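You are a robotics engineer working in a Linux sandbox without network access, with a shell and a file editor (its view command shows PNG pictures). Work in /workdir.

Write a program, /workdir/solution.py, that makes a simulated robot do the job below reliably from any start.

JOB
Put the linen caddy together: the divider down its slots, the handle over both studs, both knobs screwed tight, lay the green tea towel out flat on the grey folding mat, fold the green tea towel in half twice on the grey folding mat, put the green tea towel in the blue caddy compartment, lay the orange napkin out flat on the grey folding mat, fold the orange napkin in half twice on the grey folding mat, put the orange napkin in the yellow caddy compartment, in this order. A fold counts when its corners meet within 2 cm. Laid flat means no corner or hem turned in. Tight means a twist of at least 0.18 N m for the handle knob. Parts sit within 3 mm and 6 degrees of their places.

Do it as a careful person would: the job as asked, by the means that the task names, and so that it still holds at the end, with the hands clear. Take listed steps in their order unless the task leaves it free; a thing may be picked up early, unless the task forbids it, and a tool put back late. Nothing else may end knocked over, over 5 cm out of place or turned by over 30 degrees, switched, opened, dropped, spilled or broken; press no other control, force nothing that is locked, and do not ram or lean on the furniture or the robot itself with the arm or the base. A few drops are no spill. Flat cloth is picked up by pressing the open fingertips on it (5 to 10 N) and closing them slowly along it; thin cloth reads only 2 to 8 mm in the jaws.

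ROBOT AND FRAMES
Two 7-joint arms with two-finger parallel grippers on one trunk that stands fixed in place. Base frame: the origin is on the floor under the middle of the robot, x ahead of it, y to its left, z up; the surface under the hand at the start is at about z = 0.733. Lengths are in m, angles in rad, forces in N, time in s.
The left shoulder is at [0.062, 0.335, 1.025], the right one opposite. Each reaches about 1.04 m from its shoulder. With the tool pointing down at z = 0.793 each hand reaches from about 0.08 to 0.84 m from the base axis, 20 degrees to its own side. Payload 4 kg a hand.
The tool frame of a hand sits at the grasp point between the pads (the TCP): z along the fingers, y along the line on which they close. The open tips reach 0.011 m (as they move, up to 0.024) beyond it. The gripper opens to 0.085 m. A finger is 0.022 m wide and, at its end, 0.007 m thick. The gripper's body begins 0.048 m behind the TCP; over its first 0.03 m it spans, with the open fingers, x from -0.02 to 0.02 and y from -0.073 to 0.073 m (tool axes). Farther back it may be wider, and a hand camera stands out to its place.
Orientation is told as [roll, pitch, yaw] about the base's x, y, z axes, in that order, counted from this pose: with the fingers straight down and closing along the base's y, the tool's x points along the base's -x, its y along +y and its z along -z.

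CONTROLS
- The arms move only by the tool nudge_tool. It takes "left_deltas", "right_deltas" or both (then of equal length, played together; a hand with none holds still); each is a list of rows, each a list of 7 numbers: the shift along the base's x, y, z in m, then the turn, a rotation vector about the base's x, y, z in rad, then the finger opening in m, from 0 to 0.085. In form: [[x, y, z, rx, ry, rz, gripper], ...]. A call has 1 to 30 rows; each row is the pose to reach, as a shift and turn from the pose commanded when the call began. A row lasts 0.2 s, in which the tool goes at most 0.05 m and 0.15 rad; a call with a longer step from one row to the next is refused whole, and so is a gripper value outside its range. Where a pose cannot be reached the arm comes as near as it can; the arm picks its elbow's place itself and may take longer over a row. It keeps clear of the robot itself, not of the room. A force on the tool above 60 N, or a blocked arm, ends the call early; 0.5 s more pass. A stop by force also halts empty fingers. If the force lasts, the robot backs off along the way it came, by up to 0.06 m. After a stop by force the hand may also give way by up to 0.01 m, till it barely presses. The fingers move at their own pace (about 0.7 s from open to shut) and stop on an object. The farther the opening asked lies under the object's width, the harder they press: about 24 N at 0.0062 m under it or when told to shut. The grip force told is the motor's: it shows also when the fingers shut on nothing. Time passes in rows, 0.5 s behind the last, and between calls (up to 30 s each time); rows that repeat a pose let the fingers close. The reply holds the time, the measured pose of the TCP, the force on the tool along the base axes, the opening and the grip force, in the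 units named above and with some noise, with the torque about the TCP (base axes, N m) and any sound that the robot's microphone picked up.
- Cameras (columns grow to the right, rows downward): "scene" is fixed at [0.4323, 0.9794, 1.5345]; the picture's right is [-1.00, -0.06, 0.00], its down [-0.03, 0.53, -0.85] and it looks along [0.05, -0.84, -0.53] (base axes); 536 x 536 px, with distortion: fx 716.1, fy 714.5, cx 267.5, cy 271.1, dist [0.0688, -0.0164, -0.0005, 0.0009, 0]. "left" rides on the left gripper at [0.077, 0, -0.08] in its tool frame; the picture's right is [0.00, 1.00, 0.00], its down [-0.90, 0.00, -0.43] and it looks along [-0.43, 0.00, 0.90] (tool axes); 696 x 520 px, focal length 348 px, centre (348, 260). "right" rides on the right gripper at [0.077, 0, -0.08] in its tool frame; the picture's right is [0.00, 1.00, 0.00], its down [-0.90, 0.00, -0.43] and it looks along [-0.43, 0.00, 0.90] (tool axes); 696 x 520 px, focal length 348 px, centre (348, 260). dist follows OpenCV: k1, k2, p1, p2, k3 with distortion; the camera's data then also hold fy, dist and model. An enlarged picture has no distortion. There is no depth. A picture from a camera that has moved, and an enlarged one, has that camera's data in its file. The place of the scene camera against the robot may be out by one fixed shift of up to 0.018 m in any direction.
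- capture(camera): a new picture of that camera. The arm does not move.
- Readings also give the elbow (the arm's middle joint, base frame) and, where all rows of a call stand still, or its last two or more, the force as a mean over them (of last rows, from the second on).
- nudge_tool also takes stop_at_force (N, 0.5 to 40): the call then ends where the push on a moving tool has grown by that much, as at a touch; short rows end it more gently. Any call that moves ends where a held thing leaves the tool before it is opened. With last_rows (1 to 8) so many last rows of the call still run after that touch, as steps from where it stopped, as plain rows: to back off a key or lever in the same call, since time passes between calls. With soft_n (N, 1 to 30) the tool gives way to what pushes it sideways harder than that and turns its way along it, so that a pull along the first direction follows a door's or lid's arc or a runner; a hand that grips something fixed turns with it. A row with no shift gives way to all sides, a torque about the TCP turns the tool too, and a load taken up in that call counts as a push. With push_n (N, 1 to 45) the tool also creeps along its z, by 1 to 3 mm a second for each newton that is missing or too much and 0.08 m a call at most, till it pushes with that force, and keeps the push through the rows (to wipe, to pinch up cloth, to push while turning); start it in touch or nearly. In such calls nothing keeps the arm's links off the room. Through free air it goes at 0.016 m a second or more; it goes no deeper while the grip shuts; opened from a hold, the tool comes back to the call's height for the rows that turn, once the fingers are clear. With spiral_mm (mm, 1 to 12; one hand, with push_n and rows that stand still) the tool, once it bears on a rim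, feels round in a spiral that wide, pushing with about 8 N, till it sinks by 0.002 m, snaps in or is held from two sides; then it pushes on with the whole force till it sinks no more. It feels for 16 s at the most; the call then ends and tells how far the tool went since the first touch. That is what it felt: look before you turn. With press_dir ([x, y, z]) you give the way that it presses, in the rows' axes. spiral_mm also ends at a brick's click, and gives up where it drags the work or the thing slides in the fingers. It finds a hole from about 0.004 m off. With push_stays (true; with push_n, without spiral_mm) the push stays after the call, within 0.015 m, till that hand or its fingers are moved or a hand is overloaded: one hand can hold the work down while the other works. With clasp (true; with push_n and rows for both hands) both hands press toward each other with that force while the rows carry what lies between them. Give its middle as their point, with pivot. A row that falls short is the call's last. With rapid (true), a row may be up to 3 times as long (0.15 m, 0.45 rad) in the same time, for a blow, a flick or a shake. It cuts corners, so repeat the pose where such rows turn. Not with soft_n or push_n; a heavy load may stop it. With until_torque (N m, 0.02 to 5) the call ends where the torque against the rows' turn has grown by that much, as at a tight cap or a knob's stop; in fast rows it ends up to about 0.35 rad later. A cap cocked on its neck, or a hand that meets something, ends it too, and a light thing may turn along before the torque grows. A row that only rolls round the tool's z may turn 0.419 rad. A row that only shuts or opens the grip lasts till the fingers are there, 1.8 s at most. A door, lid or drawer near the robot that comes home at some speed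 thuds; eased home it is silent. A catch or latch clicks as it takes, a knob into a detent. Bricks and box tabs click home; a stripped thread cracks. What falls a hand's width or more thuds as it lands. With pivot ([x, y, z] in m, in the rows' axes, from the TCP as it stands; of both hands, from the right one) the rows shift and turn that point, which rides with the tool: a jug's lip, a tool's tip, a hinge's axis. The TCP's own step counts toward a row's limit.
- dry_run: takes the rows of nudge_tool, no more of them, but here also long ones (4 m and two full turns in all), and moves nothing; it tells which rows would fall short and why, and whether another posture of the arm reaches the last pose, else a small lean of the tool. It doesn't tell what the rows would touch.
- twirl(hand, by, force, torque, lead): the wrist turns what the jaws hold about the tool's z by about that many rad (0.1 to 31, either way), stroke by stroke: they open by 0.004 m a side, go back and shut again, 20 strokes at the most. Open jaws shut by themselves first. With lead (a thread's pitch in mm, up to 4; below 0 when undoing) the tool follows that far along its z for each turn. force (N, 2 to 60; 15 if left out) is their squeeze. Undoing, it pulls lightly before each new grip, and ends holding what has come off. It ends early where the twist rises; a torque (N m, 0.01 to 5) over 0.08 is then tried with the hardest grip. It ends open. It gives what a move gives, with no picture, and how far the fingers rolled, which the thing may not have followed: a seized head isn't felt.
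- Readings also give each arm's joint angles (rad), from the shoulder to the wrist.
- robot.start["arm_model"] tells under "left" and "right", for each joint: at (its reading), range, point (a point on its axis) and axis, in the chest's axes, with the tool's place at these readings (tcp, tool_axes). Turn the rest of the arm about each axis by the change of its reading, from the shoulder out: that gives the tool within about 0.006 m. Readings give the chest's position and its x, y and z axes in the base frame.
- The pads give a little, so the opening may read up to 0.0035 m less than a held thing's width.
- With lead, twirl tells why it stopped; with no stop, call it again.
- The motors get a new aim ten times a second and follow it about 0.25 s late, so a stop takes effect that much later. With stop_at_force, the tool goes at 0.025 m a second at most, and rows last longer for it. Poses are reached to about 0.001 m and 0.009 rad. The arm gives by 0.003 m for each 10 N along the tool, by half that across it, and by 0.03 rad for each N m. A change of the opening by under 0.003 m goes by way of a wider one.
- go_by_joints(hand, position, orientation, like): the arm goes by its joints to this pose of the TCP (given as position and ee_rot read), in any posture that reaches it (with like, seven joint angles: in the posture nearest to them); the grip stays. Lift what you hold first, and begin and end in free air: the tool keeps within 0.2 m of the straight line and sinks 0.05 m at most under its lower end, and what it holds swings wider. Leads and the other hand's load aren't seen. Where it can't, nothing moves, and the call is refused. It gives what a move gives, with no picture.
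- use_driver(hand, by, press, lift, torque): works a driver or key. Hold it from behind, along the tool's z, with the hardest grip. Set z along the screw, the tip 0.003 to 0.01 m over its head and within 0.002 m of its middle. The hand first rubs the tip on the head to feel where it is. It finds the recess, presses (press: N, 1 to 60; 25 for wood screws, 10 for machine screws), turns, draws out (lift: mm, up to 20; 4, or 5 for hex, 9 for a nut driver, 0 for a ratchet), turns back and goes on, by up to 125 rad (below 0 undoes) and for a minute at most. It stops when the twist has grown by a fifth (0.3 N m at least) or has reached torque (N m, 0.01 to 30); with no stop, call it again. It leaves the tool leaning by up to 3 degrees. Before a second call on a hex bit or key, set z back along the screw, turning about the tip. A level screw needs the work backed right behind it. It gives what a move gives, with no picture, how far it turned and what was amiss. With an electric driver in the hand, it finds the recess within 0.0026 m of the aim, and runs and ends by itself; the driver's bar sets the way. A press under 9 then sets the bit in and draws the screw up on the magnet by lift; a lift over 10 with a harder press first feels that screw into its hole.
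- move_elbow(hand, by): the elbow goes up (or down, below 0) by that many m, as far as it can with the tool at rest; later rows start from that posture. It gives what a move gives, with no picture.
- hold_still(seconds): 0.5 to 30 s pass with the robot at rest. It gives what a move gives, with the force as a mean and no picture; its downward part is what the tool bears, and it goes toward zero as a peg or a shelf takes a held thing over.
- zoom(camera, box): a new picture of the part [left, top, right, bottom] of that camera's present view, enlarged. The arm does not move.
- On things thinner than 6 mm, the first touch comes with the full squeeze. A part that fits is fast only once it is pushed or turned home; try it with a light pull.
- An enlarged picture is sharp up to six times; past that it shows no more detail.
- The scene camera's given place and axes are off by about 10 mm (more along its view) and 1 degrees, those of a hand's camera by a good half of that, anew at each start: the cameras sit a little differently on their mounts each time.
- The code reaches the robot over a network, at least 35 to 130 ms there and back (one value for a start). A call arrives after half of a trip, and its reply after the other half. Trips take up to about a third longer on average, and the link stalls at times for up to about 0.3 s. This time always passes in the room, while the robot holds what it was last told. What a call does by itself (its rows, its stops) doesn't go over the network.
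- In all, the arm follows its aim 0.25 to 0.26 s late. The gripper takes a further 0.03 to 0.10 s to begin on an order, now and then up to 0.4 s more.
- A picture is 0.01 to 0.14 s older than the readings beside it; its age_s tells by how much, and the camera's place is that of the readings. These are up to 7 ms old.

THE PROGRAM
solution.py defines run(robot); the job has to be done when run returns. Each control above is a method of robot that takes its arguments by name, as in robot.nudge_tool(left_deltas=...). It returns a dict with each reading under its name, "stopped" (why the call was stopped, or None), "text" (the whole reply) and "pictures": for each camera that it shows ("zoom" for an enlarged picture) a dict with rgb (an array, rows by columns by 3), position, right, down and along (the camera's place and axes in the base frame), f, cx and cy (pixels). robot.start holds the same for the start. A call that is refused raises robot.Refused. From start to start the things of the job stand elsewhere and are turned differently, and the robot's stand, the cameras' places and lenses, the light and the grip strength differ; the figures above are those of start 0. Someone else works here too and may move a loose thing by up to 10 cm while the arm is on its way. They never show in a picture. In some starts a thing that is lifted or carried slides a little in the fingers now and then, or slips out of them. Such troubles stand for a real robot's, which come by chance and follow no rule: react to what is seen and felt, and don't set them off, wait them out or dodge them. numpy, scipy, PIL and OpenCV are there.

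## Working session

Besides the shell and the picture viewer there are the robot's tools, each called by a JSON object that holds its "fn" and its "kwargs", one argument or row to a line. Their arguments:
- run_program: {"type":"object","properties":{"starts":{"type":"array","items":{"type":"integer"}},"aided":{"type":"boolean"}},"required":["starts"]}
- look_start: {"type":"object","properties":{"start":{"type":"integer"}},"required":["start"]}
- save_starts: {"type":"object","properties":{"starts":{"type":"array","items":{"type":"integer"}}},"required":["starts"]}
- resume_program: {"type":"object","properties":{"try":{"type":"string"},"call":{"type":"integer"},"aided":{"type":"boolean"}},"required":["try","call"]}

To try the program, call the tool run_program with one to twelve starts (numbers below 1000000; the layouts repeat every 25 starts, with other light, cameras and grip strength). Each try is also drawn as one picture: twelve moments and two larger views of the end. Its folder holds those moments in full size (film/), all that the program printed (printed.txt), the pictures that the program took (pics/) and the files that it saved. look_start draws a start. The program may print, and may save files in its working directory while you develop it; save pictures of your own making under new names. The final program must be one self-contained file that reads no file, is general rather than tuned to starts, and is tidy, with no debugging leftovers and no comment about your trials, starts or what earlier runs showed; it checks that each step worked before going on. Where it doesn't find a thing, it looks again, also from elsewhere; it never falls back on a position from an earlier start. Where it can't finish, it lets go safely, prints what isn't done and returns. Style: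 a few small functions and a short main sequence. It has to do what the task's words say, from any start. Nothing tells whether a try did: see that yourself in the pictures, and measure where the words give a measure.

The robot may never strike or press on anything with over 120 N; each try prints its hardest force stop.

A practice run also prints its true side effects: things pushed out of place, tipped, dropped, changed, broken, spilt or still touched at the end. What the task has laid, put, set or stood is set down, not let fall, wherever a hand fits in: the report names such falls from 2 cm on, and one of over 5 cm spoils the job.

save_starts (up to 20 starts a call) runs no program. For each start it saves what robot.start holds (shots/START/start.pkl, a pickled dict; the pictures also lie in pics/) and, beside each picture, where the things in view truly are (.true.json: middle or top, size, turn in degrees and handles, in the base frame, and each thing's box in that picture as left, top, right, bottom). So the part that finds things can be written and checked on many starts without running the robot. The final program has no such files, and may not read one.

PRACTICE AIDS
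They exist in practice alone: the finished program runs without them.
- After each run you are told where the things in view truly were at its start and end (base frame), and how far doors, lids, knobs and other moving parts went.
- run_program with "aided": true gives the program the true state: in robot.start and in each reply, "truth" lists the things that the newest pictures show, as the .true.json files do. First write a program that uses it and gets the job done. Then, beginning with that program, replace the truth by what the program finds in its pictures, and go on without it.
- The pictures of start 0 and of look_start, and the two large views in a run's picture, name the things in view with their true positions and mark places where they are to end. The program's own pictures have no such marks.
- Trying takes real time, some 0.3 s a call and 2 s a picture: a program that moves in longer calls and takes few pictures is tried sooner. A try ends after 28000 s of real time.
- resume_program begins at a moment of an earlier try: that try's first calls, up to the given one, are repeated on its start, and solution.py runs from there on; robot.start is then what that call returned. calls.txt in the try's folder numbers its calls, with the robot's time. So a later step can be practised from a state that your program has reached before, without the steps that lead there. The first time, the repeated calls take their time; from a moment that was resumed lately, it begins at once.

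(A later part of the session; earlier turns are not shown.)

```bash
cd /workdir; cat src/d_cloth.py
```

```text
# ---------------------------------------------------------------- seeing cloth

Cloth = namedtuple("Cloth", "name colour width length floor spring")  # spring: how far a folded half slips back
TOWEL = Cloth("green tea towel", "green", 0.29, 0.41, "blue", 0.009)
NAPKIN = Cloth("orange napkin", "orange", 0.31, 0.31, "yellow", 0.0)
# Its place on the outline, where its hems would meet, where the cloth ends, how far short, the way inward, its angle.
Corner = namedtuple("Corner", "index point tip short inward angle")


def line_through(points):
    """A point and the way of the line that most of the points follow."""
    dx, dy, x, y = cv2.fitLine(np.float32(points[:, :2] * 1000), cv2.DIST_HUBER, 1, 0.01, 0.001).ravel()
    way = at([dx, dy])
    return at([x / 1000, y / 1000], points[0, 2]), way * np.sign(way @ (points[-1] - points[0]))


class Shape:
    """A cloth's outline on the table, in even steps, counter-clockwise."""
    STEP = 0.002

    def __init__(self, outline):
        area = cv2.contourArea(np.float32(outline[:, :2]), oriented=True)
        outline = gaussian_filter1d(outline[::1 if area > 0 else -1], 1.5, axis=0, mode="wrap")
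        run = np.r_[0, np.cumsum(apart(outline[1:], outline[:-1]))]
        self.outline = np.column_stack([np.interp(np.arange(0, run[-1], self.STEP), run, c) for c in outline.T])
        self.area, self.middle = abs(area), self.outline.mean(axis=0)

    def stretch(self, index, start, end):
        steps = np.rint(np.linspace(start, end, 50) / self.STEP).astype(int)
        return self.outline.take(index + steps, axis=0, mode="wrap")

    def run(self, start, end):
        return (end - start) % len(self.outline) * self.STEP

    def corner(self, index, after=0.09, before=0.09):
        a, u = line_through(self.stretch(index, 0.03, max(after, 0.04)))
        b, v = line_through(self.stretch(index, -0.03, -max(before, 0.04)))
        angle = (heading(v) - heading(u) + 0.5) % (2 * np.pi) - 0.5
        point = a + u * np.cross(b - a, v)[2] / np.sin(angle) if 1 < angle < 2.2 else self.outline[index]
        inward, near = toward(heading(u) + angle / 2), self.stretch(index, -0.05, 0.05)
        aside = np.abs(np.cross(near - point, inward)[:, 2])
        short = ((near - point) @ inward)[aside < aside.min() + 0.008].min()
        return Corner(index, point, point + inward * short, short, inward, angle)

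    def corners(self):
        """All places where the outline turns sharply outward."""
        chords = (np.roll(self.outline, -40, axis=0) - np.roll(self.outline, -10, axis=0)) @ [1, 1j, 0]
        turn = gaussian_filter1d((np.angle(chords / np.roll(chords, 50)) + 2.2) % (2 * np.pi) - 2.2, 5, mode="wrap")
        return [self.corner(i) for i in np.flatnonzero((turn == maximum_filter1d(turn, 41, mode="wrap")) & (turn > 0.9))]

    def quad(self):
        """The near left, near right, far right and far left corners of the four-sided figure that fits."""
        turn = wrapped(heading(Box(self.outline).along), np.pi / 2)
        ends = [np.argmax(gaussian_filter1d(self.outline @ toward(turn + eighth * np.pi / 4), 10, mode="wrap"))
                for eighth in (3, 5, 7, 1)]
        return [self.corner(end, self.run(end, ends[i - 3]) - 0.03, self.run(ends[i - 1], end) - 0.03)
                for i, end in enumerate(ends)]

    def sides(self):
        """The lengths of that figure's near, right, far and left sides."""
        points = np.array([corner.point for corner in self.quad()])
        return apart(points, np.roll(points, -1, axis=0))

    def stray(self):
        """How far the outline strays from that figure."""
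        figure = np.float32([corner.point[:2] * 1000 for corner in self.quad()])
        return max(abs(cv2.pointPolygonTest(figure, tuple(p), True)) for p in self.outline[:, :2] * 1000) / 1000


def cloth_plan(mat, view):
    return Plan(view, mat.middle + [-0.025, 0.17, 0.003], 0.41, 0.0015)


def cloth_in(plan, cloth, mat, shade=0.0):
    """The shape of the cloth on or beside the mat, or None. On the mat, its pale stripes count in.

    What has less than this share of the cloth's brightness is left out as shade.
    """
    table = between(plan.grid, mat.low - [0.08, 0.01, 0], mat.high + [0.03, 0.35, 0])
    dyed = opened(coloured(plan.rgb, cloth.colour) & table & plan.seen, 1)
    bright = plan.rgb[..., :2].max(axis=2)
    pale = (bright > np.minimum(1.09 * plan.rgb[..., 2], 175)) & between(plan.grid, mat.low + 0.005, mat.high - 0.005)
    mask = dyed | shrunk(pale, 2) & ~shrunk(~dyed, round(0.018 / plan.step))
    mask = closed(mask & (bright * dyed.sum() >= shade * bright[dyed].sum()), 5)
    for outline in plan.outlines(mask)[:1]:
        shape = Shape(outline)
        shape.whole = np.sum(~shrunk(plan.seen, 3)[plan.cells(outline)]) < 5
        shape.plan, shape.mask = plan, mask
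        if shape.area > 0.004:
            return shape
    return None


def find_cloth(rig, mat, cloth, near):
    """The cloth's shape, if possible from a view that shows all of it."""
    shape = None
    for hand in HANDS[:1 + rig.twisted(RIGHT)]:
        rig.park(hand)
    for yaw, height in ((np.pi, 0.5), (np.pi, 0.58), (0.5 * np.pi, 0.55), (1.5 * np.pi, 0.55)):
        shape = cloth_in(cloth_plan(mat, rig.look(RIGHT, at(near, MAT_Z), height, yaw, 0.33)), cloth, mat) or shape
        if shape and shape.whole:
            break
        near = shape.middle if shape else mat.middle + 0.1 * ASIDE
    if shape is None:
        raise Failed(f"the {cloth.name} is nowhere to be seen")
    return shape


def close_up(rig, mat, corner):
    """An enlarged plan of a corner, seen aslant from outside, so that what stands higher seems to end short."""
    point, yaw = corner.point + 0.025 * corner.inward, heading(np.maximum(corner.inward, [0, -1, 0]))
    rig.park(LEFT)
    view = rig.look(RIGHT, np.minimum(point, mat.high - [0.09, -1, -1]), 0.3, yaw, 0.45)
    return Plan(rig.enlarge(RIGHT, view, point, 0.075), point, 0.08, 0.0005)


def corner_in(plan, mat, cloth, corner):
    """The shape in a close-up, and its corner."""
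    shape = cloth_in(plan, cloth, mat, 0.6)
    if shape is None:
        raise Failed(f"the {cloth.name} is not where it was seen")
    return shape, shape.corner(np.argmin(apart(shape.outline, corner.point - 0.03 * corner.inward)), 0.07, 0.07)


def curl(shape, corner):
    """Grows with how short and how blunt a corner ends."""
    chords = apart(shape.stretch(corner.index, -0.038, 0.01), shape.stretch(corner.index, -0.01, 0.038))
    return corner.short + 1.5 * (chords.min() - 0.0205)


def spread(shape, corner):
    """How far apart the layers at a corner end, from the dark lines under their hems."""
    plan, light = shape.plan, cv2.GaussianBlur(np.log(shape.plan.rgb[..., :2].max(axis=2) + 1), (0, 0), 0.7)
    dark = cv2.morphologyEx(light, cv2.MORPH_BLACKHAT, disc(4)) > 0.1
    lines = np.vstack([corner.point, *plan.outlines(dark & shrunk(binary_fill_holes(shape.mask), 3))]) - corner.point
    depths = lines @ np.transpose([toward(heading(corner.inward) + side * (np.pi - corner.angle) / 2) for side in (1, -1)])
    depths = depths[depths.max(axis=1) < 0.035 + depths.min(axis=1)]
    return np.hypot(*np.max(depths * (depths <= depths[:, ::-1]), axis=0))


# ---------------------------------------------------------------- handling cloth

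INSIDE, OUTSIDE, TILT = 0.03, 0.012, 0.05  # how the fingertips stand astride an edge that they pinch


def room(mat, p):
    """How far a hand at this pose is from the wall behind the mat and from the caddy beside it."""
    balls = hull_of(p)
    handle = np.maximum((balls - at([mat.middle[0] + 0.01, mat.low[1] - 0.02], 0.875)), [-1, 0, 0])
    rim = np.maximum(balls - at([0, mat.low[1] - 0.015], 0.777), 0)[:, 1:]
    free = [mat.high[0] + 0.02 - balls[:, 0], np.linalg.norm(handle, axis=1) - 0.022, np.linalg.norm(rim, axis=1)]
    return (np.min(free, axis=0) - HULL[:, 3]).min()


def kept_clear(mat, p):
    """The pose, moved toward the mat's middle as far as the wall and the caddy ask."""
    moved = (shifted(p, by * unit(at(mat.middle - p[:3]))) for by in np.arange(0, 0.2, 0.004))
    return next((q for q in moved if room(mat, q) > 0.014), p)


def tips_of(p):
    return p[:3] + axes_of(p)[:, 2] * TIP


def tips_at(hand, point, height, yaw, lean=(0, 0)):
    """The pose with the fingertips at this height over a point of the mat."""
    return reaching(hand, at(point, MAT_Z + height), yaw, lean, offset=(0, 0, TIP))


def stances(hand, mat, point, inward, turn=0.0, tilt=0.0):
    """Poses with the fingertips on a point and closing this way, that leave the wrist this turn; each with its cost."""
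    low = heading(point - SHOULDER[hand]) + 0.3
    for lean, yaw in product(np.arange(-0.7, 0.71, 0.05), heading(inward) + np.pi * np.arange(-1.5, 3)):
        if low < min(yaw, yaw + turn) and max(yaw, yaw + turn) < low + 5.68:
            p = pose(at(point, MAT_Z), yaw, inward * tilt + np.cross(UP, inward) * lean)
            p = shifted(p, -axes_of(p)[:, 2] * TIP)
            if reaches(hand, p) and room(mat, p) > 0.005:
                yield abs(lean) + 10 * max(0.025 - room(mat, p), 0), p


def hold_of(corner):
    """Where the inner fingertip goes to pinch a corner."""
    return corner.tip + corner.inward * np.clip(INSIDE - corner.short, 0.018, INSIDE)


def together(options):
    """The pairs of the hands' stances that leave room for each other, each with its cost."""
    for (a, left), (b, right) in product(options[LEFT], options[RIGHT]):
        if gap(left, right) > 0.005:
            yield a + b, {LEFT: left, RIGHT: right}


def cheapest(options):
    best = min(options, key=lambda option: option[0], default=None)
    if best is None:
        raise Failed("the cloth lies where the hands cannot get at it")
    return best[1]


def touch_down(rig, hand, stance, opening, clear=0.9):
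    back = -axes_of(stance)[:, 2]
    rig.travel({hand: shifted(stance, 0.06 * back)}, opening, clear)
    rig.move({hand: shifted(stance, 0.018 * UP)}, speed=0.1)
    if apart(rig.pose(hand), stance) > 0.01 or rig.move({hand: shifted(stance, -0.02 * UP)}, stop_at_force=3):
        raise Failed("the arm does not get to the cloth")


def gather(rig, slides, opening, force):
    """Presses the fingertips on the cloth and closes them slowly, while each hand slides by that much."""
    parts = np.r_[0, 0, np.linspace(0, 1, round(opening / 0.007) + 1)]
    rig.call("nudge_tool", push_n=force, **{
        f"{hand}_deltas": [np.r_[slide * part, 0, 0, 0, opening * (1 - part)].tolist() for part in parts]
        for hand, slide in slides.items()})
    rig.grip.update(dict.fromkeys(slides, 0))
    check_hold(rig, slides)


def holds(rig, hand):
    return rig.grip[hand] == 0 and 0.0004 < rig.width(hand) < 0.02


def check_hold(rig, hands):
    if not all(holds(rig, hand) for hand in hands):
        raise Failed("the pinch took no cloth")


def pinch(rig, hand, stance, inward, opening=INSIDE + OUTSIDE):
    """Presses the inner fingertip on the cloth, and draws the other up to it. If that misses, a deeper pinch follows."""
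    across = axes_of(stance)[:, 1]
    slide = across * np.sign(across @ inward) * opening / 2
    touch_down(rig, hand, shifted(stance, -slide), opening)
    try:
        gather(rig, {hand: slide}, opening, 6)
    except Failed:
        flat = stance[4:] - inward[:2] * (stance[4:] @ inward[:2])
        rig.go({hand: shifted(stance, 0.02 * UP)})
        touch_down(rig, hand, on_one_tip(tips_of(stance) - 0.5 * slide, stance[3], flat, 0), opening, 0)
        gather(rig, {hand: slide}, opening, 9)


def pinch_both(rig, corners, poses):
    """The nearer hand goes first, since the other arm has to reach over it."""
    for hand in sorted(HANDS, key=lambda h: poses[h][0] + 0.05 * SIDE[h]):
        if hand == LEFT and rig.grip[RIGHT]:
            rig.park(RIGHT)
        pinch(rig, hand, poses[hand], corners[hand].inward)


def holding(hand, point, height, yaw, turn):
    """The pose, turned off the yaw of a hanging cloth, that holds a corner with no slack in the hem between the hands."""
    lean = min(np.arccos(min(np.sqrt(0.5) / np.cos(turn), 1)), 4 * height)
    return tips_at(hand, point, height, yaw + turn, toward(turn - SIDE[hand] * np.pi / 2) * lean)


def let_go(rig, hands, opening=0.045):
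    rig.fingers(hands, opening)
    rig.go({hand: shifted(rig.pose(hand), -0.06 * axes_of(rig.pose(hand))[:, 2]) for hand in hands})


def on_one_tip(point, yaw, lean, opening, side=1):
    """The pose that has the tip of the finger on this side at the point."""
    p = pose(point, yaw, lean)
    return shifted(p, -axes_of(p) @ [0, side * opening / 2, TIP - 0.012 * (opening / OPEN) ** 3])


def uncurl(rig, mat, corner):
    """Nips a tip that stands up or lies turned in, and bends its crease the other way by turning the whole corner over
    and back. False if there is no such tip to nip.
    """
    crease, inward = max(corner.short - 0.002, 0.013), corner.inward
    start, foot, opening = corner.point + 1.5 * crease * inward, corner.point + crease * inward, crease + 0.028
    hand, stance = cheapest((cost + 0.2 * (h == LEFT), (h, p)) for h in HANDS for cost, p in stances(h, mat, foot, inward))
    rig.park(OTHER[hand])
    poses = [on_one_tip(at(foot + (start - foot) * rest, MAT_Z), stance[3], stance[4:], opening * rest, 0)
             for rest in np.linspace(1, 0, 7)]
    touch_down(rig, hand, poses[0], opening)
    rig.call("nudge_tool", **{f"{hand}_deltas": [rig.row(poses[0], shifted(p, 0.0025 * UP), o)
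                                                 for p, o in zip(poses, np.linspace(opening, 0, 7))]})
    rig.grip[hand] = 0
    nipped = holds(rig, hand)
    if nipped:
        leaning = [tips_at(hand, foot + 0.12 * inward, 0.002, stance[3], lean * inward) for lean in np.linspace(0.6, 0, 7)]
        over = next((p for p in leaning if room(mat, p) > 0.015), leaning[-1])
        way = [shifted(poses[-1], 0.003 * inward + 0.022 * UP), shifted(poses[-1], 0.03 * inward + 0.045 * UP),
               shifted(poses[-1], 0.075 * inward + 0.045 * UP), shifted(over, 0.018 * UP)]
        rig.go({hand: [*way, over]}, speed=0.08)
        rig.go({hand: way[::-1]}, speed=0.08)
    let_go(rig, [hand])
    return nipped


def slide(rig, mat, shape, goal, turn):
    """Presses the open fingers on a folded cloth, slides it to a goal and turns it square, by about that much."""
    box = Box(shape.outline)
    turn = 1.05 * (turn - wrapped(heading(box.along), np.pi / 2))  # the cloth lags a little behind the hand
    stance = cheapest((cost + 0.01 * abs(p[3] + turn / 2 - np.pi), p)
                      for cost, p in stances(RIGHT, mat, box.middle, box.along, turn))
    touch_down(rig, RIGHT, stance, OPEN)
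    rig.move({RIGHT: rig.pose(RIGHT) + np.r_[at(goal - box.middle), turn, 0, 0]}, speed=0.08, push_n=3)
    rig.go({RIGHT: shifted(rig.pose(RIGHT), 0.05 * UP)})
    return goal


# ---------------------------------------------------------------- laying a cloth out flat

SLANT = unit([0.45, -0.89, 0])  # the line along which a cloth is drawn out, clear of the caddy and the other cloth


def near_left(mat, cloth):
    """Where a cloth that is laid out has its near left corner."""
    return at([max(mat.low[0] + 0.025, min(0.39, mat.high[0] - 0.06 - cloth.length)), mat.high[1] - 0.04])


def trail(rig, mat, cloth, hand):
    """Lets the cloth hang from one hand and trails it onto the mat, so that corners come free."""
    drop, end, here = np.hypot(cloth.width, cloth.length), near_left(mat, TOWEL) + [0.29, -0.28, 0], rig.pose(hand)
    rig.go({hand: [tips_at(hand, here, max(0.7 * drop, tips_of(here)[2] - MAT_Z), here[3]), tips_at(hand, end - SLANT * (drop + 0.07), drop, 3.6)]})
    rig.go({hand: [tips_at(hand, end - SLANT * back, up, 3.6) for back, up in ((0.25, 0.25), (0.03, 0.08), (0, 0.015))]})
    let_go(rig, [hand])
    return end - SLANT * drop * 0.4


def set_down(rig, mat, cloth):
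    """After a mishap: frees the hands, and brings a cloth that is still in the air back onto the mat."""
    bearers = [hand for hand in HANDS if holds(rig, hand) and tips_of(rig.pose(hand))[2] > MAT_Z + 0.03]
    for hand in HANDS:
        if hand not in bearers[-1:] and (rig.grip[hand] == 0 or rig.pose(hand)[2] < 0.85):
            let_go(rig, [hand], max(rig.grip[hand], 0.045))
    for hand in bearers[-1:]:
        rig.park(OTHER[hand])
        trail(rig, mat, cloth, hand)


def inner_points(shape):
    """The points that lie well inside a shape."""
    inside = cv2.fillPoly(np.zeros(shape.mask.shape, np.uint8), [np.int32(shape.plan.cells(shape.outline)[::-1]).T], 1)
    depth = cv2.distanceTransform(inside, cv2.DIST_L2, 5) * shape.plan.step
    return shape.plan.points(np.argwhere(depth > min(0.025, 0.8 * depth.max())))


def off(points, shape):
    """How far points are from a shape, if there is one."""
    return apart(points[:, None], shape.outline[::5]).min(axis=1) if shape else np.ones(len(points))


def loose_part(mat, shape, other):
    """A point of the cloth that is within easy reach, clear of the other cloth and, on the mat, far from the middle."""
    points, handy = inner_points(shape), at([0.45, mat.middle[1]]) + np.random.normal(0, 0.06, 3)
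    cost = apart(points, handy) - 1.2 * apart(points, shape.middle) * (points[:, 1] < mat.high[1])
    return points[np.argmin(cost - 5 * np.minimum(off(points, other), 0.07))]


def move_aside(rig, mat, other, shape):
    """Draws the nearest part of the other cloth away, toward the back of the table beside the mat."""
    points = inner_points(other)
    point = points[np.argmin(np.abs(off(points, shape) - 0.05) + 0.2 * apart(points, mat.middle))]
    rig.park(RIGHT)
    pinch(rig, LEFT, cheapest(stances(LEFT, mat, point + 0.02 * ASIDE, ASIDE)), ASIDE, 0.04)
    end, yaw = mat.high + [-0.06, 0.15, 0], rig.pose(LEFT)[3]
    rig.go({LEFT: [kept_clear(mat, tips_at(LEFT, p, up, yaw, 0.4 * AHEAD)) for p, up in ((point, 0.1), (end, 0.1), (end, 0.03))]})
    let_go(rig, [LEFT])


def draw_out(rig, mat, cloth, point):
    """Trails the cloth onto the mat by a pinch of its top layer."""
    across = np.cross(UP, unit(at(point - SHOULDER[RIGHT])))
    pinch(rig, RIGHT, cheapest(stances(RIGHT, mat, point + across * 0.02, across)), across, 0.04)
    return trail(rig, mat, cloth, RIGHT)


def doubt(shape, cloth, a, b):
    """How unlike the two ends of one hem these corners look."""
    run, chord = shape.run(a.index, b.index), apart(a.tip, b.tip)
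    length = min(abs(run - cloth.width), abs(run - cloth.length) + 0.1 * shape.area / (cloth.width * cloth.length))
    return length / 0.04 + (run - chord) / 0.05 + (abs(a.angle - np.pi / 2) + abs(b.angle - np.pi / 2)) / 0.5


def hem_grips(mat, cloth, shape, idle):
    """The ways to take the likelier hems: cost, then the hands' corners, stances and turns to hold the hem across.

    After idle rounds the costs are blurred, so that another way gets its turn.
    """
    pairs = [(a, b) for a, b in permutations(shape.corners(), 2) if apart(a.tip, b.tip) > 0.19]
    for pair in [pair for pair in pairs if doubt(shape, cloth, *pair) < 4.5]:
        for same_side_up, (a, b) in enumerate((pair, pair[::-1])):
            swing = wrapped(np.pi / 2 - heading(a.tip - b.tip))
            corners = {LEFT: a, RIGHT: b}
            turns = {h: swing + wrapped(-heading(c.inward) - swing, np.pi) for h, c in corners.items()}
            blur = np.random.normal(-0.6 * abs(swing) * (idle % 2), 0.1 + 0.3 * idle)
            if abs(swing + heading(a.tip + b.tip)) < 1.85:
                for cost, poses in together({h: stances(h, mat, hold_of(c), c.inward, turns[h] + SIDE[h] * np.pi / 4, TILT)
                                             for h, c in corners.items()}):
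                    yield doubt(shape, cloth, *pair) + cost + same_side_up + 0.3 * abs(swing) + blur, (corners, poses, turns)


def pull_taut(rig, longest, share=0.5):
    """Draws the hands apart, the left by this share, till the cloth is taut; how far apart the fingertips end."""
    left, right = rig.pose(LEFT), rig.pose(RIGHT)
    more = unit(tips_of(left) - tips_of(right)) * (longest - apart(tips_of(left), tips_of(right)))
    paths = {LEFT: shifted(left, more * share), RIGHT: shifted(right, more * (share - 1))}
    if rig.move(paths, speed=0.015 * share, stop_at_force=1.2):
        rig.go({LEFT: left, RIGHT: right})
        raise Failed("the cloth does not come taut between the hands")
    return apart(*(tips_of(rig.pose(hand)) for hand in HANDS))


def lay_by_hem(rig, mat, cloth, corners, poses, turns):
    """Lets the cloth hang from both hands, stretches it and lays it down away from the robot."""
    def hands(span, way):
        wide = min(span, 0.385)
        right = np.maximum(near_left(mat, cloth) - ASIDE * (0.015 + wide), [0, mat.low[1] + 0.08, 0])
        places = {LEFT: right + ASIDE * wide, RIGHT: right + AHEAD * np.sqrt(span ** 2 - wide ** 2)}
        return {h: [kept_clear(mat, holding(h, places[h] + AHEAD * ahead, up, poses[h][3] + turns[h], SIDE[h] * turn))
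                    for ahead, up, turn in way] for h in HANDS}
    pinch_both(rig, corners, poses)
    rig.go({hand: tips_at(hand, poses[hand], 0.2, poses[hand][3], poses[hand][4:]) for hand in HANDS})
    rig.go(hands(max(0.2, apart(*poses.values()) - 0.01), [(0.0, cloth.length + 0.04, 0)]))
    span = pull_taut(rig, np.hypot(cloth.width, cloth.length) + 0.03, 1) - 0.006
    drop = min(cloth.length, cloth.width * cloth.length / (span + 0.035))
    rig.go(hands(span, [(-0.09, drop + 0.01, 0)]), speed=0.1)
    rig.go(hands(span, [(0.06, drop - 0.08, 0.1), (drop - 0.17, 0.13, 0.4), (drop - 0.12, 0.08, 0.65),
                        (drop - 0.06, 0.032, np.pi / 4), (drop - 0.035, 0.026, np.pi / 4)]), speed=0.15)
    let_go(rig, HANDS)
    return near_left(mat, cloth) + [drop / 2, -span / 2, 0]


def measures(shape, deep, wide, within):
    """Whether the shape is a rectangle of this size, roughly square to the robot."""
    return np.abs(shape.sides() - [wide, deep] * 2).max() < within and shape.stray() < within


def lies_flat(mat, cloth, shape):
    return (shape.area > 0.96 * cloth.width * cloth.length and measures(shape, cloth.length, cloth.width, 0.014)
            and all(c.short < 0.014 and between(c.point, mat.low - 0.005, mat.high + 0.005) for c in shape.quad())
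            and any(ridge_grips(mat, shape)))


def tidy_corner(rig, mat, cloth, corner):
    """Looks at a corner from close by, and uncurls it if need be. True once it lies flat."""
    nipped = corner.short < 0.024 or corner.short < 0.05 and uncurl(rig, mat, corner)
    for limit in (0.01, 0.013, 0.014, 0.014):
        shape, corner = corner_in(close_up(rig, mat, corner), mat, cloth, corner)
        if curl(shape, corner) < limit:
            return True
        if not nipped:
            break
        nipped = uncurl(rig, mat, corner)
    return False


def lay_flat(rig, mat, cloth):
    """Each laying frees the corners that hang lowest, and the next one takes the cloth by these."""
    near, best, idle = mat.middle + 0.2 * ASIDE, 0, 0
    for _ in range(40):
        retry(3, set_down, rig, mat, cloth)
        shape = find_cloth(rig, mat, cloth, near)
        other = cloth_in(shape.plan, NAPKIN, mat) if cloth is TOWEL else None
        near, share = shape.middle, shape.area / (cloth.width * cloth.length)
        best, idle = (share, 0) if share > best + 0.03 else (best, idle + 1)
        try:
            if near[1] < mat.high[1] and off(shape.outline, other).min() < 0.035:
                move_aside(rig, mat, other, shape)
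                best = 0
                continue
            if share > 0.91:
                lengthwise = measures(shape, cloth.length, cloth.width, 0.045)
                tidy = [tidy_corner(rig, mat, cloth, c) for c in shape.quad() if lengthwise or c.short > 0.012]
                shape = find_cloth(rig, mat, cloth, near)
                if all(tidy) and lies_flat(mat, cloth, shape):
                    return shape
            ways = list(hem_grips(mat, cloth, shape, idle)) if share > 0.3 + 0.14 * idle and near[1] < mat.high[1] else []
            if ways:
                near = lay_by_hem(rig, mat, cloth, *cheapest(ways))
            else:
                near = draw_out(rig, mat, cloth, loose_part(mat, shape, other))
            best = min(best, 0.88) if ways else 0
        except Failed as trouble:
            print(f"Trying again: {trouble}.")
    raise Failed(f"the {cloth.name} does not come to lie flat")
```

```bash
cd /workdir; cat src/e_fold.py; cat dev/hooks.py dev/m_full.py dev/m_r.py dev/build.sh dev/ed.py
```

```text
# ---------------------------------------------------------------- folding and stowing

RIDGE, GAPE = 0.044, 0.084  # the openings to pinch a ridge and to scoop
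LAYER = 0.00055  # the least that a layer of cloth reads in the fingers
SCOOP_LEAN = {LEFT: 1.08, RIGHT: 1.0}


def ridge_grips(mat, shape):
    """The stances, with their cost, at the two ends of the line across the cloth's middle."""
    near_l, near_r, far_r, far_l = (corner.point for corner in shape.quad())
    across = unit(near_l + far_l - near_r - far_r)
    ends = {LEFT: (near_l + far_l) / 2 - 0.016 * across, RIGHT: (near_r + far_r) / 2 + 0.014 * across}
    for cost, poses in together({h: stances(h, mat, ends[h], np.cross(across, UP)) for h in HANDS}):
        if min(poses[hand][3] for hand in HANDS) > np.pi:
            yield cost + abs(poses[RIGHT][5]), poses


def fold_hanging(rig, mat, cloth, shape):
    """Lifts the cloth by its middle line and draws the hanging halves over the table's edge, which closes them up."""
    def hands(way):
        return {h: [tips_at(h, [edge + ahead, line + SIDE[h] * span / 2], up, 1.5 * np.pi, [-lean, poses[h][5]])
                    for ahead, up, lean in way] for h in HANDS}
    poses, drop, edge = cheapest(ridge_grips(mat, shape)), shape.sides()[1::2].mean() / 2, mat.low[0] - 0.02
    line, span = mat.high[1] - 0.195, apart(*map(tips_of, poses.values()))
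    rig.park(RIGHT)
    for hand in HANDS:
        touch_down(rig, hand, poses[hand], RIDGE)
    gather(rig, dict.fromkeys(HANDS, np.zeros(3)), RIDGE, 8)
    for up in (0.02, 0.06):
        rig.go({hand: shifted(poses[hand], up * UP) for hand in HANDS}, speed=0.1)
        check_hold(rig, HANDS)
    out = max(0.15 - edge, -0.09)
    rig.go(hands([(shape.middle[0] - edge, drop + 0.01, 0.45), (out, drop - 0.01, 0.65)]), speed=0.15)
    rig.go(hands([(out, drop - 0.05, 0.65), (-0.02, drop - 0.07, 0.55)]), speed=0.06)
    rig.go(hands([(0.06, 0.05, 0.45), (drop, 0.03, 0.45), (drop + 0.14, 0.018, 0.45)]), speed=0.12)
    let_go(rig, [LEFT])
    return at([edge + 0.16 + drop / 2, line])


def turn_sideways(rig, mat, cloth, middle):
    """The right hand keeps its end of the fold, the left presses on the cloth, and together they give it a quarter turn."""
    def turned(p, part, upright):
        turn = Rotation.from_rotvec(-part * np.pi / 2 * UP)
        point = middle + (goal - middle) * [part, part ** 3, 0] + turn.apply(tips_of(p) - middle) - 0.003 * upright * UP
        return on_one_tip(point, p[3] - part * np.pi / 2, turn.apply(at(p[4:])) * (1 - upright), 0)
    goal = at([max(0.385, mat.low[0] + 0.055) + cloth.width / 2, -0.08 - cloth.length / 4])
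    touch_down(rig, LEFT, tips_at(LEFT, middle + [-0.022, 0.01, 0], -0.005, 1.5 * np.pi, -0.3 * ASIDE), 0.07)
    poses = {LEFT: shifted(rig.pose(LEFT), -0.0027 * UP), RIGHT: rig.pose(RIGHT)}
    rig.go({h: [turned(poses[h], part, part if h == LEFT else 0.9 * np.sin(np.pi * part)) for part in np.linspace(0, 1, 9)]
            for h in HANDS}, speed=0.08)
    return cloth_in(cloth_plan(mat, rig.look(LEFT, at(goal, MAT_Z), 0.42, np.pi, 0.3)), cloth, mat)


def turn_back(rig, mat, cloth, shape):
    return slide(rig, mat, shape, at([min(0.5, mat.middle[0] - 0.055), mat.high[1] - 0.015 - cloth.width / 4]), np.pi / 2)


def scooping(hand, point, aim, opening=GAPE, roll=0.0, rise=0.0):
    """The pose of a hand that leans far over to point this way, with its lower fingertip at the point."""
    p = pose(point, aim + np.pi / 2 + roll, toward(aim) * (SCOOP_LEAN[hand] - rise))
    return shifted(p, -axes_of(p) @ [0, opening / 2, TIP - 0.012 * (opening / OPEN) ** 3])


def scoop(rig, mat, hand, corner, edge, inward):
    """The other hand lifts a corner by a pinch across the fold, so that this one can slip a finger under the edge that
    runs from there. Gives the height at which that fingertip just clears the mat.
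    """
    def lifting(up, slack):
        return tips_at(helper, hold + slack * corner.inward, up, held[3], 0.6 * along)

    def under(depth, aside, z):
        return scooping(hand, at(corner.point + depth * across + (gate + aside) * along, z), heading(across) - 0.25)
    helper, along = OTHER[hand], unit(edge)
    across = unit(corner.inward - along * (corner.inward @ along))
    hold = tips_of(rig.pose(RIGHT)) if hand == LEFT else corner.point + 0.009 * (across + along) + 0.018 * inward
    gate = (hold - corner.point) @ along + 0.042
    if hand == LEFT:
        rig.swing(LEFT, bent_back(LEFT, 1.2))
    rig.go({hand: [under(*((0.08, 0.16) if hand == LEFT else (0, 0.06)), MAT_Z + 0.07), under(-0.03, 0.06, MAT_Z + 0.025)]}, GAPE)
    z = rig.lower(hand, MAT_Z, 2) - under(0, 0, 0)[2] + 0.002
    rig.go({hand: under(-0.03, 0.06, z)})
    if hand == RIGHT:
        retry(2, pinch, rig, LEFT, cheapest((cost + 0.1 * abs(p[3] - CAMERA_OUT[LEFT]), p)
                                            for cost, p in stances(LEFT, mat, hold, inward, 0, TILT)), inward)
    held = rig.pose(helper)
    rig.go({helper: [lifting(0.02, 0), lifting(0.06, 0.018)]}, speed=0.08)
    rig.go({hand: [under(-0.025, 0, z), under(0.045, 0, z), under(0.05, 0.02, z)]}, speed=0.05)
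    rig.go({helper: lifting(0.04, 0), hand: under(0.04, max(0.03, edge @ along / 2 - gate), z)}, speed=0.05)
    return z


def clamp(rig, hand, tip, aim, layers):
    """Brings the upper finger down on the lower one, and checks that all layers are between them."""
    here = rig.pose(hand)
    rig.call("nudge_tool", **{f"{hand}_deltas": [rig.row(here, scooping(hand, tip + 0.003 * UP, aim, opening), opening)
                                                 for opening in np.linspace(GAPE, 0, 9)[1:]]})
    rig.grip[hand] = 0
    if rig.width(hand) < layers * LAYER:
        raise Failed("not all layers are in the fingers")


def fold_over(rig, mat, cloth, shape):
    """Turns the near half over onto the far half like a page: the left hand has its open corner, the right the other."""
    def turning(start, end, part):
        reach = (1 - (0.24 if part < 0.5 else -0.1) * np.sin(2 * np.pi * part)) * np.exp(1j * np.pi * part)
        return (start + end) / 2 + (start - end) / 2 * reach.real + (apart(start, end) / 2 - 0.024) * reach.imag * UP
    near_l, near_r, far_r, far_l = shape.quad()
    left = unit(near_l.point - near_r.point)
    ahead, aim = np.cross(left, UP), heading(-left) + 0.3
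    z = scoop(rig, mat, LEFT, near_r, near_l.point - near_r.point, left)
    start, end = at(near_l.point + 0.02 * ahead - 0.036 * left, z), far_l.point + (cloth.spring - 0.035) * ahead - 0.04 * left
    rig.go({LEFT: scooping(LEFT, start + 0.016 * ahead + 0.008 * left, aim + 1),
            RIGHT: shifted(rig.pose(RIGHT), -0.015 * UP - 0.006 * left)}, speed=0.05)
    rig.go({LEFT: [scooping(LEFT, start + (0.016 * ahead + 0.008 * left) * rest, aim + rest)
                   for rest in (0.8, 0.6, 0.4, 0.2, 0)]})
    clamp(rig, LEFT, start, aim, 2)
    rig.go({LEFT: [scooping(LEFT, start + 0.003 * UP, aim, 0, rise=rise) for rise in (0.8, 0)]})  # uncurls the tip
    held, parts = rig.pose(RIGHT), np.linspace(0, 1, 17)[1:]
    spine = at(tips_of(held), MAT_Z + 0.012), at(far_r.point - 0.024 * ahead + 0.022 * left, MAT_Z + 0.012)
    rig.go({LEFT: [scooping(LEFT, turning(at(start, MAT_Z + 0.016), at(end, MAT_Z + 0.016), part), aim - 0.47 * part,
                            0, np.pi * part) for part in parts],
            RIGHT: [on_one_tip(turning(*spine, part), held[3] - np.pi * part, held[4:], 0) for part in parts]}, speed=0.08)
    here = rig.pose(LEFT)
    rig.go({LEFT: shifted(here, 0.012 * axes_of(here)[:, 1])}, 0.024, speed=0.03)
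    rig.go({LEFT: [shifted(rig.pose(LEFT), 0.045 * left + up * UP) for up in (0.003, 0.06)]}, speed=0.08)
    let_go(rig, [RIGHT], 0.012)
    return shape.middle + 0.07 * ahead


def find_floor(rig, cloth):
    floor = search(rig, f"{cloth.floor} compartment", lambda view: floor_in(view, cloth.floor))
    return floor_in(rig.look(RIGHT, floor.middle, 0.38, 0.5 * np.pi, 0.1), cloth.floor) or floor


def over_floor(mat, floor, aside):
    """A point of a compartment that keeps the hand a little farther from the handle."""
    return floor.middle + [0.012 * np.sign(floor.middle[0] - mat.middle[0]), aside, 0]


def stow(rig, mat, shape, floor):
    """Takes the packet by its spine and draws it over the caddy's rim, so that it settles flat in its compartment."""
    _, near, far, _ = shape.quad()
    end = over_floor(mat, floor, -0.055)
    aim = heading(far.point - near.point) + np.pi / 2
    z = scoop(rig, mat, RIGHT, far, near.point - far.point, toward(aim))
    tip = at((near.point + far.point) / 2 + 0.032 * toward(aim), z)
    rig.go({LEFT: shifted(rig.pose(LEFT), -0.018 * UP)}, speed=0.05)
    let_go(rig, [LEFT])
    rig.park(LEFT)
    rig.go({RIGHT: scooping(RIGHT, tip, aim)}, speed=0.05)
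    clamp(rig, RIGHT, tip, aim, 4)
    run = at(end + 0.3 * ASIDE - tip)
    trails = [(part, np.pi / 2 + share * (heading(-run) - np.pi / 2)) for part, share in ((0.35, 0.7), (1, 0.9))]
    rig.go({RIGHT: [tips_at(RIGHT, tip + run * part, 0.01 + 0.015 * part, way + np.pi / 2, (1 - part / 2) * toward(way))
                    for part, way in trails]}, speed=0.08)
    way = ((0.24, 0.06), (0.2, 0.08), (0.12, 0.07), (0.05, 0.045), (0, 0.016))
    rig.go({RIGHT: [tips_at(RIGHT, end + ASIDE * back, up, np.pi) for back, up in way]}, speed=0.1)
    let_go(rig, [RIGHT], 0.03)


def packet_in(rig, cloth, floor):
    """The shape of what hides a compartment's floor, or None."""
    plan = Plan(rig.look(RIGHT, floor.middle, 0.33, 0.5 * np.pi, 0.25), floor.middle + 0.006 * UP, 0.14)
    points = plan.grid - floor.middle
    inside = np.abs(points @ np.array([floor.along, np.cross(UP, floor.along)]).T) < np.array([floor.length, floor.width]) / 2
    outlines = plan.outlines(opened(~coloured(plan.rgb, cloth.floor) & shrunk(inside.all(axis=2), 3), 4))
    return Shape(outlines[0]) if outlines else None


def neat(rig, mat, cloth, shape):
    """Whether a folded cloth has the size that it should, and its four corners meet."""
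    corner = shape.quad()[0]
    return (measures(shape, cloth.length / 2, cloth.width / 2, 0.012)
            and spread(*corner_in(close_up(rig, mat, corner), mat, cloth, corner)) < 0.0195)


def take_out(rig, mat, cloth, floor):
    pinch(rig, RIGHT, tips_at(RIGHT, over_floor(mat, floor, 0.02) - 0.04 * AHEAD, 0, np.pi), ASIDE, 0.036)
    return trail(rig, mat, cloth, RIGHT)

import sys, time, traceback, functools; sys.path.insert(0,'/workdir/dev')
from util import Log
RB=None
def note(*a): RB.note(*a)
def start(robot):
    global RB
    RB=Log(robot); return Rig(RB)
def finish(): print(round(time.time()-RB.t0),'s',' '*3000)
K=[0]
def save(rgb,tag):
    cv2.imwrite(f'v{K[0]:02d}_{tag}.png',np.uint8(np.clip(rgb,0,255))[...,::-1]); K[0]+=1
def TC(cloth): return np.array(RB.truth[cloth.name]['own_corners'])
import pickle
def draw(shape,cloth,tag,marks=()):
    pl=shape.plan; im=np.ascontiguousarray(np.uint8(pl.rgb.clip(0,255)))
    P=lambda p:tuple(int(c) for c in pl.cells(np.asarray(p))[::-1])
    for c in (shape.corners() if shape.stray()>0.025 else shape.quad()): cv2.line(im,P(c.tip-c.inward*0.005),P(c.tip-c.inward*0.025),(0,0,255),1)
    for c in marks: cv2.line(im,P(c.tip-c.inward*0.005),P(c.tip-c.inward*0.025),(255,255,0),3)
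    if cloth.name in RB.truth:
        for c in TC(cloth): cv2.circle(im,P(c),4,(255,0,255),2)
        tag+=f"_o{RB.truth[cloth.name]['lies_open']:.2f}"
    tag+=f"_a{shape.area/cloth.width/cloth.length:.2f}"
    r,c=pl.cells(shape.middle); h=170; r=int(np.clip(r,h,len(im)-h)); c=int(np.clip(c,h,len(im)-h))
    pickle.dump(dict(outline=shape.outline,rgb=np.uint8(pl.rgb.clip(0,255)),corner=pl.corner,step=pl.step,truth=RB.truth.get(cloth.name),cloth=tuple(cloth)),open(f's{K[0]:02d}.pkl','wb'))
    save(im[r-h:r+h,c-h:c+h],tag)
_gather=gather
WID={}
def gather(rig,slides,*a,**k):
    try: return _gather(rig,slides,*a,**k)
    finally:
        for hand in slides: WID[hand]=round(float(rig.width(hand))*1000,1); print(f'{hand[0]}{rig.width(hand)*1000:.1f}',end=' ')
_taut=pull_taut
def pull_taut(*a):
    r=_taut(*a); print(f't{r*100:.0f}',end=' '); return r
def quick(rig):
    mat=get_ready(rig); pickle.dump((rig.mount,rig.gains,rig.shut,mat._asdict()),open('state.pkl','wb'))
    return tidy(rig,mat)
def tidy(rig,mat,seat=True):
    del PROBES[9:]
    for part,n,dy in ((DIVIDER,'caddy divider',0),(HANDLE,'caddy handle',0),(KNOB,'handle knob0',-0.117),(KNOB,'handle knob1',0.117)):
        for k in range(4):
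            if k or part is DIVIDER: rig.look(RIGHT,mat.middle-0.1*ASIDE,0.55,np.pi)
            if n not in RB.truth: break
            t=RB.truth[n]; p=np.array(t['centre']); yaw=4.71 if part is KNOB else wrist_yaw(RIGHT,p,np.radians(t['yaw']),4.71)
            if p[1]<mat.low[1] or p[2]<0.7: break
            try:
                g=reaching(RIGHT,at(p,part.take_z if p[2]>0.75 or not k else 0.758),yaw); rig.travel({RIGHT:shifted(g,0.04*UP)},OPEN if t['tilt'] else part.width+0.024)
                if apart(RB.truth[n]['centre'],p)>0.002: continue
                rig.go({RIGHT:g}); rig.settle(RIGHT,g); rig.fingers([RIGHT],0)
                if rig.width(RIGHT)<0.005: raise Failed('empty')
                c=RB.truth['linen caddy']; a=np.radians(c['yaw']+90); place=np.array(c['centre'])+toward(a)*0.02+toward(a+np.pi/2)*dy
                if seat and k<2 and not t['tilt']: seat_part(rig,part,rig.pose(RIGHT),place,1.5*np.pi+a)
                else: rig.travel({RIGHT:reaching(RIGHT,np.array([mat.low[0]-0.07,-0.65,0.85]),4.71)}); rig.fingers([RIGHT],OPEN)
                break
            except Failed as e: print(n,str(e)[-40:])
    note('assembled')
    return mat
def load(rig,d):
    import pickle
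    rig.mount,rig.gains,rig.shut,m=pickle.load(open(f'/workdir/runs/{d}/state.pkl','rb'))
    mid=at([m['low'][0]+0.28,(m['low'][1]+m['high'][1])/2],MAT_Z); mat=Mat(mid-MAT_SIZE/2,mid,mid+MAT_SIZE/2,m['grey'])
    for h in HANDS: rig.grip[h]=0.0 if rig.read(h,'opening')<0.01 else float(min(OPEN,rig.read(h,'opening')))
    return mat
def snap(rig,point,size=0.05,cam='scene',tag=''):
    p=RB._r.start['pictures'].get('scene') if cam=='scene' and 'scene' in RB._r.start.get('pictures',{}) else None
    if p is None:
        if cam!='scene' or not hasattr(snap,'p'): p=RB.capture(camera=cam)['pictures'][cam]
        if cam=='scene': p=snap.p=getattr(snap,'p',p)
    l=np.array([p[k] for k in('right','down','along')])@(np.array(point)-p['position']); u=np.array([p['cx'],p['cy']])+p['f']*l[:2]/l[2]; r=np.clip(p['f']*size/l[2],12,255)
    H,W=p['rgb'].shape[:2]; u=np.clip(u,r,[W-r,H-r])
    save(RB.zoom(camera=cam,box=[int(u[0]-r),int(u[1]-r),int(u[0]+r),int(u[1]+r)])['pictures']['zoom']['rgb'],f'{RB.n}{tag}')
_find=find_cloth
def meet(cloth):
    T=TC(cloth); D=np.linalg.norm(T[:,None]-T,axis=2); o=RB.truth[cloth.name]['lies_open']
    if D.max()<0.1: return f'_m{D.max()*1000:.0f}'
    m=np.sort(D,axis=1)[:,1]
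    return f'_m{m[T[:,1].argmax()]*1000:.0f},{m[T[:,1].argmin()]*1000:.0f}' if m.max()<0.06 else ''
def find_cloth(rig,mat,cloth,near):
    s=_find(rig,mat,cloth,near)
    if cloth.name in RB.truth:
        print(f"|{K[0]}@{RB.n} o{RB.truth[cloth.name]['lies_open']*100:.0f}{meet(cloth)}",end=' '); draw(s,cloth,meet(cloth))
    else: print(f"|{K[0]}@{RB.n}",end=' '); draw(s,cloth,'')
    return s
def auto(rig,run='042'):
    """loads the calibration of the try that this run resumes"""
    import glob,re
    p=list(RB.start['right_position']); t=RB.start['t']; best=None
    for f in glob.glob(f'/workdir/runs/{run}_start*/log.txt'):
        for l in open(f):
            m=re.match(r'\d+ t=([\d.]+).* R p(\[.*?\])',l)
            if m:
                e=abs(float(m.group(1))-t)*0.001+np.abs(np.array(eval(m.group(2)))-p).sum()
                if best is None or e<best[0]: best=(e,f.split('/')[-2])
    print(best[1]); return load(rig,best[1])
def tipsnap(rig,hand,tag='',size=0.04):
    p=rig.pose(hand); snap(rig,p[:3]+axes_of(p)[:,2]*TIP,size,hand,hand[0]+tag)
def ordered(cloth):
    T=TC(cloth); return [int(np.argmax(T@v)) for v in ([-1,1,0],[-1,-1,0],[1,-1,0],[1,1,0])]
def mm(v): return np.rint(np.asarray(v)*1000).astype(int).tolist()
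def held(rig,cloth,h):
    p=rig.pose(h); A=axes_of(p); tip=p[:3]+A[:,2]*TIP; T=TC(cloth); return mm((T[np.argmin(np.linalg.norm(T-tip,axis=1))]-tip)@A)
_call=Rig.call; CAD=[None]
def _c(self,name,**a):
    r=_call(self,name,**a)
    for k in r:
        if 'out of reach' in k: (lambda m: m and float(m[-1])>0.018 and print(f'[OOR {RB.n}{k[0]} {"arm" if "meet" in str(r[k]) else ""}{m[-1][3:]}]',end=' '))(__import__('re').findall(r'short by ([\d.]+) m',str(r[k])))
    c=RB.truth.get('linen caddy')
    if c:
        c=np.r_[c['centre'][:2],np.radians(c['yaw'])*0.2]
        if CAD[0] is not None and np.abs(c-CAD[0]).max()>0.006: print(f'[CADDY {RB.n} {mm(c-CAD[0])} {[f.name for f in traceback.extract_stack() if f.name not in ('go','move','lower','settle','_c','travel')][-1]}]',end=' '); CAD[0]=c
        if CAD[0] is None: CAD[0]=c
    return r
Rig.call=_c
CUR=[TOWEL]
def corners_rel():
    T=TC(CUR[0]); return mm(T-T[0])[1:]
def peek_pics(rig,tag):
    h={'l':LEFT,'r':RIGHT}.get(tag[-1])
    if h: tipsnap(rig,h,tag,0.1)
    snap(rig,at(tips_of(rig.pose(h or RIGHT)),0.76)+0.05*ASIDE*(h is None),0.11 if h else 0.17,tag=tag)
    print(tag,round(rig.width(h or RIGHT)*1000,1),corners_rel())
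def tips(shape,cloth):
    T=TC(cloth); return ' '.join(f"{'abcd'[j]}{(T[j]-c.point)@c.inward*1000:.0f}/{(T[j][2]-.734)*1000:.0f}/{c.short*1000:.0f}" for c in shape.quad() for j in [np.argmin(apart(T,c.point))])
import json, random, builtins
LIMIT=2000; MORE=1600; REAL=False
class Stop(Exception): pass
def print(*a,**k):
    if 'file' not in k and not (len(a)>2 and str(a[-1]).isspace()):
        if str(a[0]).startswith('Trying again'): a=(f'<{RB.n} {a[0][14:75]}>',); k=dict(end=' ')
        with open('out.txt','a') as f: builtins.print(*a,**k,file=f)
    else: builtins.print(*a,**k)
def rec(**k):
    with open('rec.jsonl','a') as f: f.write(json.dumps(dict(k,n=RB.n,pic=K[0]-1,t=RB.t,**globals().get('VAR',{})))+'\n')
ORD=[None]
def rel(cloth): T=TC(cloth)[ORD[0]]; return mm(T[[3,2,1]]-T[0]) if np.ptp(T,axis=0).max()<0.12 else mm([T[3]-T[0],T[2]-T[1]])
def state(what,**k):
    cloth=CUR[0]; t=RB.truth[cloth.name]
    rec(what=what,cloth=cloth.colour,rel=rel(cloth),T=mm(TC(cloth)[ORD[0]]),m=meet(cloth),w=dict(WID),o=t['lies_open'],top=mm(t['top_z']-MAT_Z),**k); WID.clear()
_flat,_clamp,_fc,_smooth,_draw,_close,_neat,_turn,_over,_stow=lay_flat,clamp,find_cloth,smooth,draw_out,close_up,neat,turn_sideways,fold_over,stow
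def find_cloth(*a):
    if time.time()-RB.t0>LIMIT: raise Stop
    return _fc(*a)
def smooth(*a): print(f'S{a[2].short*1000:.0f}',end=' '); return _smooth(*a)
def draw_out(*a): print('D',end=''); return _draw(*a)
TAG=['t']
def close_up(rig,mat,corner,slant):
    pl=_close(rig,mat,corner,slant); cloth=CUR[0]
    pickle.dump(dict(rgb=pl.rgb.astype(np.float16),seen=pl.seen,origin=pl.corner,step=pl.step,corner=tuple(corner),slant=slant,pose=rig.pose(RIGHT),truth=RB.truth[cloth.name],cloth=tuple(cloth),order=ORD[0],mat=tuple(mat),tag=TAG[0]),open(f'c{K[0]:03d}{TAG[0]}.pkl','wb'))
    save(pl.rgb,TAG[0]+meet(cloth)); return pl
def clamp(rig,hand,*a):
    try: _clamp(rig,hand,*a)
    finally: WID['c']=round(float(rig.width(hand))*1000,1); print(f'c{WID["c"]}',end=' '); tipsnap(rig,hand,'c',0.08); WID['at']=mm(TC(CUR[0])[ORD[0]]-tips_of(rig.pose(hand)))
def lay_flat(rig,mat,cloth):
    if 'CHOICES' in globals(): VAR.update({k:random.choice(v) for k,v in CHOICES.items()})
    CUR[0]=cloth; TAG[0]='t'; t0=RB.t; print('\n'+cloth.colour,end=' '); shape=_flat(rig,mat,cloth); ORD[0]=ordered(cloth); print('FLAT',tips(shape,cloth),end=' ')
    for c in shape.quad(): close_up(rig,mat,c,0.6)
    state('flat',took=round(RB.t-t0),tips=tips(shape,cloth),sides=mm(shape.sides()))
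    return shape
def turn_sideways(*a):
    s=_turn(*a); print('TURN',RB.n,meet(CUR[0]),end=' ')
    if s: draw(s,CUR[0],'turn'); state('turn',sides=mm(s.sides()),stray=mm(s.stray()),whole=bool(s.whole))
    return s
def fold_over(rig,*a):
    r=_over(rig,*a); print('OVER',end=' '); rig.view(RIGHT); state('over'); return r
def neat(rig,mat,cloth,shape,slant):
    TAG[0]='F' if slant>0.4 else 'IN'; ok=_neat(rig,mat,cloth,shape,slant)
    if ok: close_up(rig,mat,shape.quad()[0],slant)
    state(TAG[0],ok=bool(ok),sides=mm(shape.sides()),stray=mm(shape.stray())); print(TAG[0],RB.n,meet(cloth),'ok' if ok else 'NO',end=' '); return ok
def run(robot):
    rig=start(robot)
    try:
        if REAL:
            mat=get_ready(rig); pickle.dump((rig.mount,rig.gains,rig.shut,mat._asdict()),open('state.pkl','wb'))
            try: assemble(rig,mat); print('ASM',RB.n,RB.t)
            except Failed as e:
                print('ASMFAIL',e); v=rig.look(RIGHT,mat.middle-0.2*ASIDE,0.5,np.pi/2); save(v.rgb,'asm'); tidy(rig,mat)
        else: mat=quick(rig)
        for cloth in (TOWEL,NAPKIN): retry(4,put_away,rig,mat,cloth)
        print('DONE',RB.t)
        for cloth in (NAPKIN,TOWEL,NAPKIN):
            if time.time()-RB.t0<MORE: retry(3,take_out,rig,mat,cloth,find_floor(rig,cloth)); retry(4,put_away,rig,mat,cloth)
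        stand_clear(rig)
    except Stop: print('TIME')
    except Exception: print(traceback.format_exc(chain=False)[-500:])
    finish()
def run(robot):
    rig=start(robot); builtins.print(time.strftime('%X'))
    try:
        mat=load(rig,'112_start109'); rig.view(RIGHT)
        put_away(rig,mat,TOWEL); take_out(rig,mat,TOWEL,find_floor(rig,TOWEL)); find_cloth(rig,mat,TOWEL,mat.middle)
    except Exception: print(traceback.format_exc(chain=False)[-500:])
    finish()
#!/bin/bash
# build.sh [devmain.py] : concatenates src into solution.py (with the dev main if given)
cd /workdir
cat src/[a-y]_*.py > solution.py
[ -f src/z_main.py ] && cat src/z_main.py >> solution.py
[ -n "$1" ] && cat dev/hooks.py $1 >> solution.py
python -m py_compile solution.py
import re
A,B,C,D,F,Z=[f'/workdir/src/{x}.py' for x in ('a_rig','b_see','c_caddy','d_cloth','e_fold','z_main')]
H='/workdir/dev/hooks.py'; M='/workdir/dev/m_full.py'
def sub(path, old, new, n=1):
    s=open(path).read(); assert s.count(old)>=1,(path,old); open(path,'w').write(s.replace(old,new) if n==0 else s.replace(old,new,n))
def redef(path,name,text):
    s=open(path).read(); m=re.search(rf'^def {name}\(.*?(?=^\S|\Z)'.replace('.*?','[^\n]*\n.*?'),s,re.S|re.M); assert m,name
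    open(path,'w').write((s[:m.start()]+(text.strip('\n')+'\n\n\n' if text else '')+s[m.end():]).rstrip('\n')+'\n')
```

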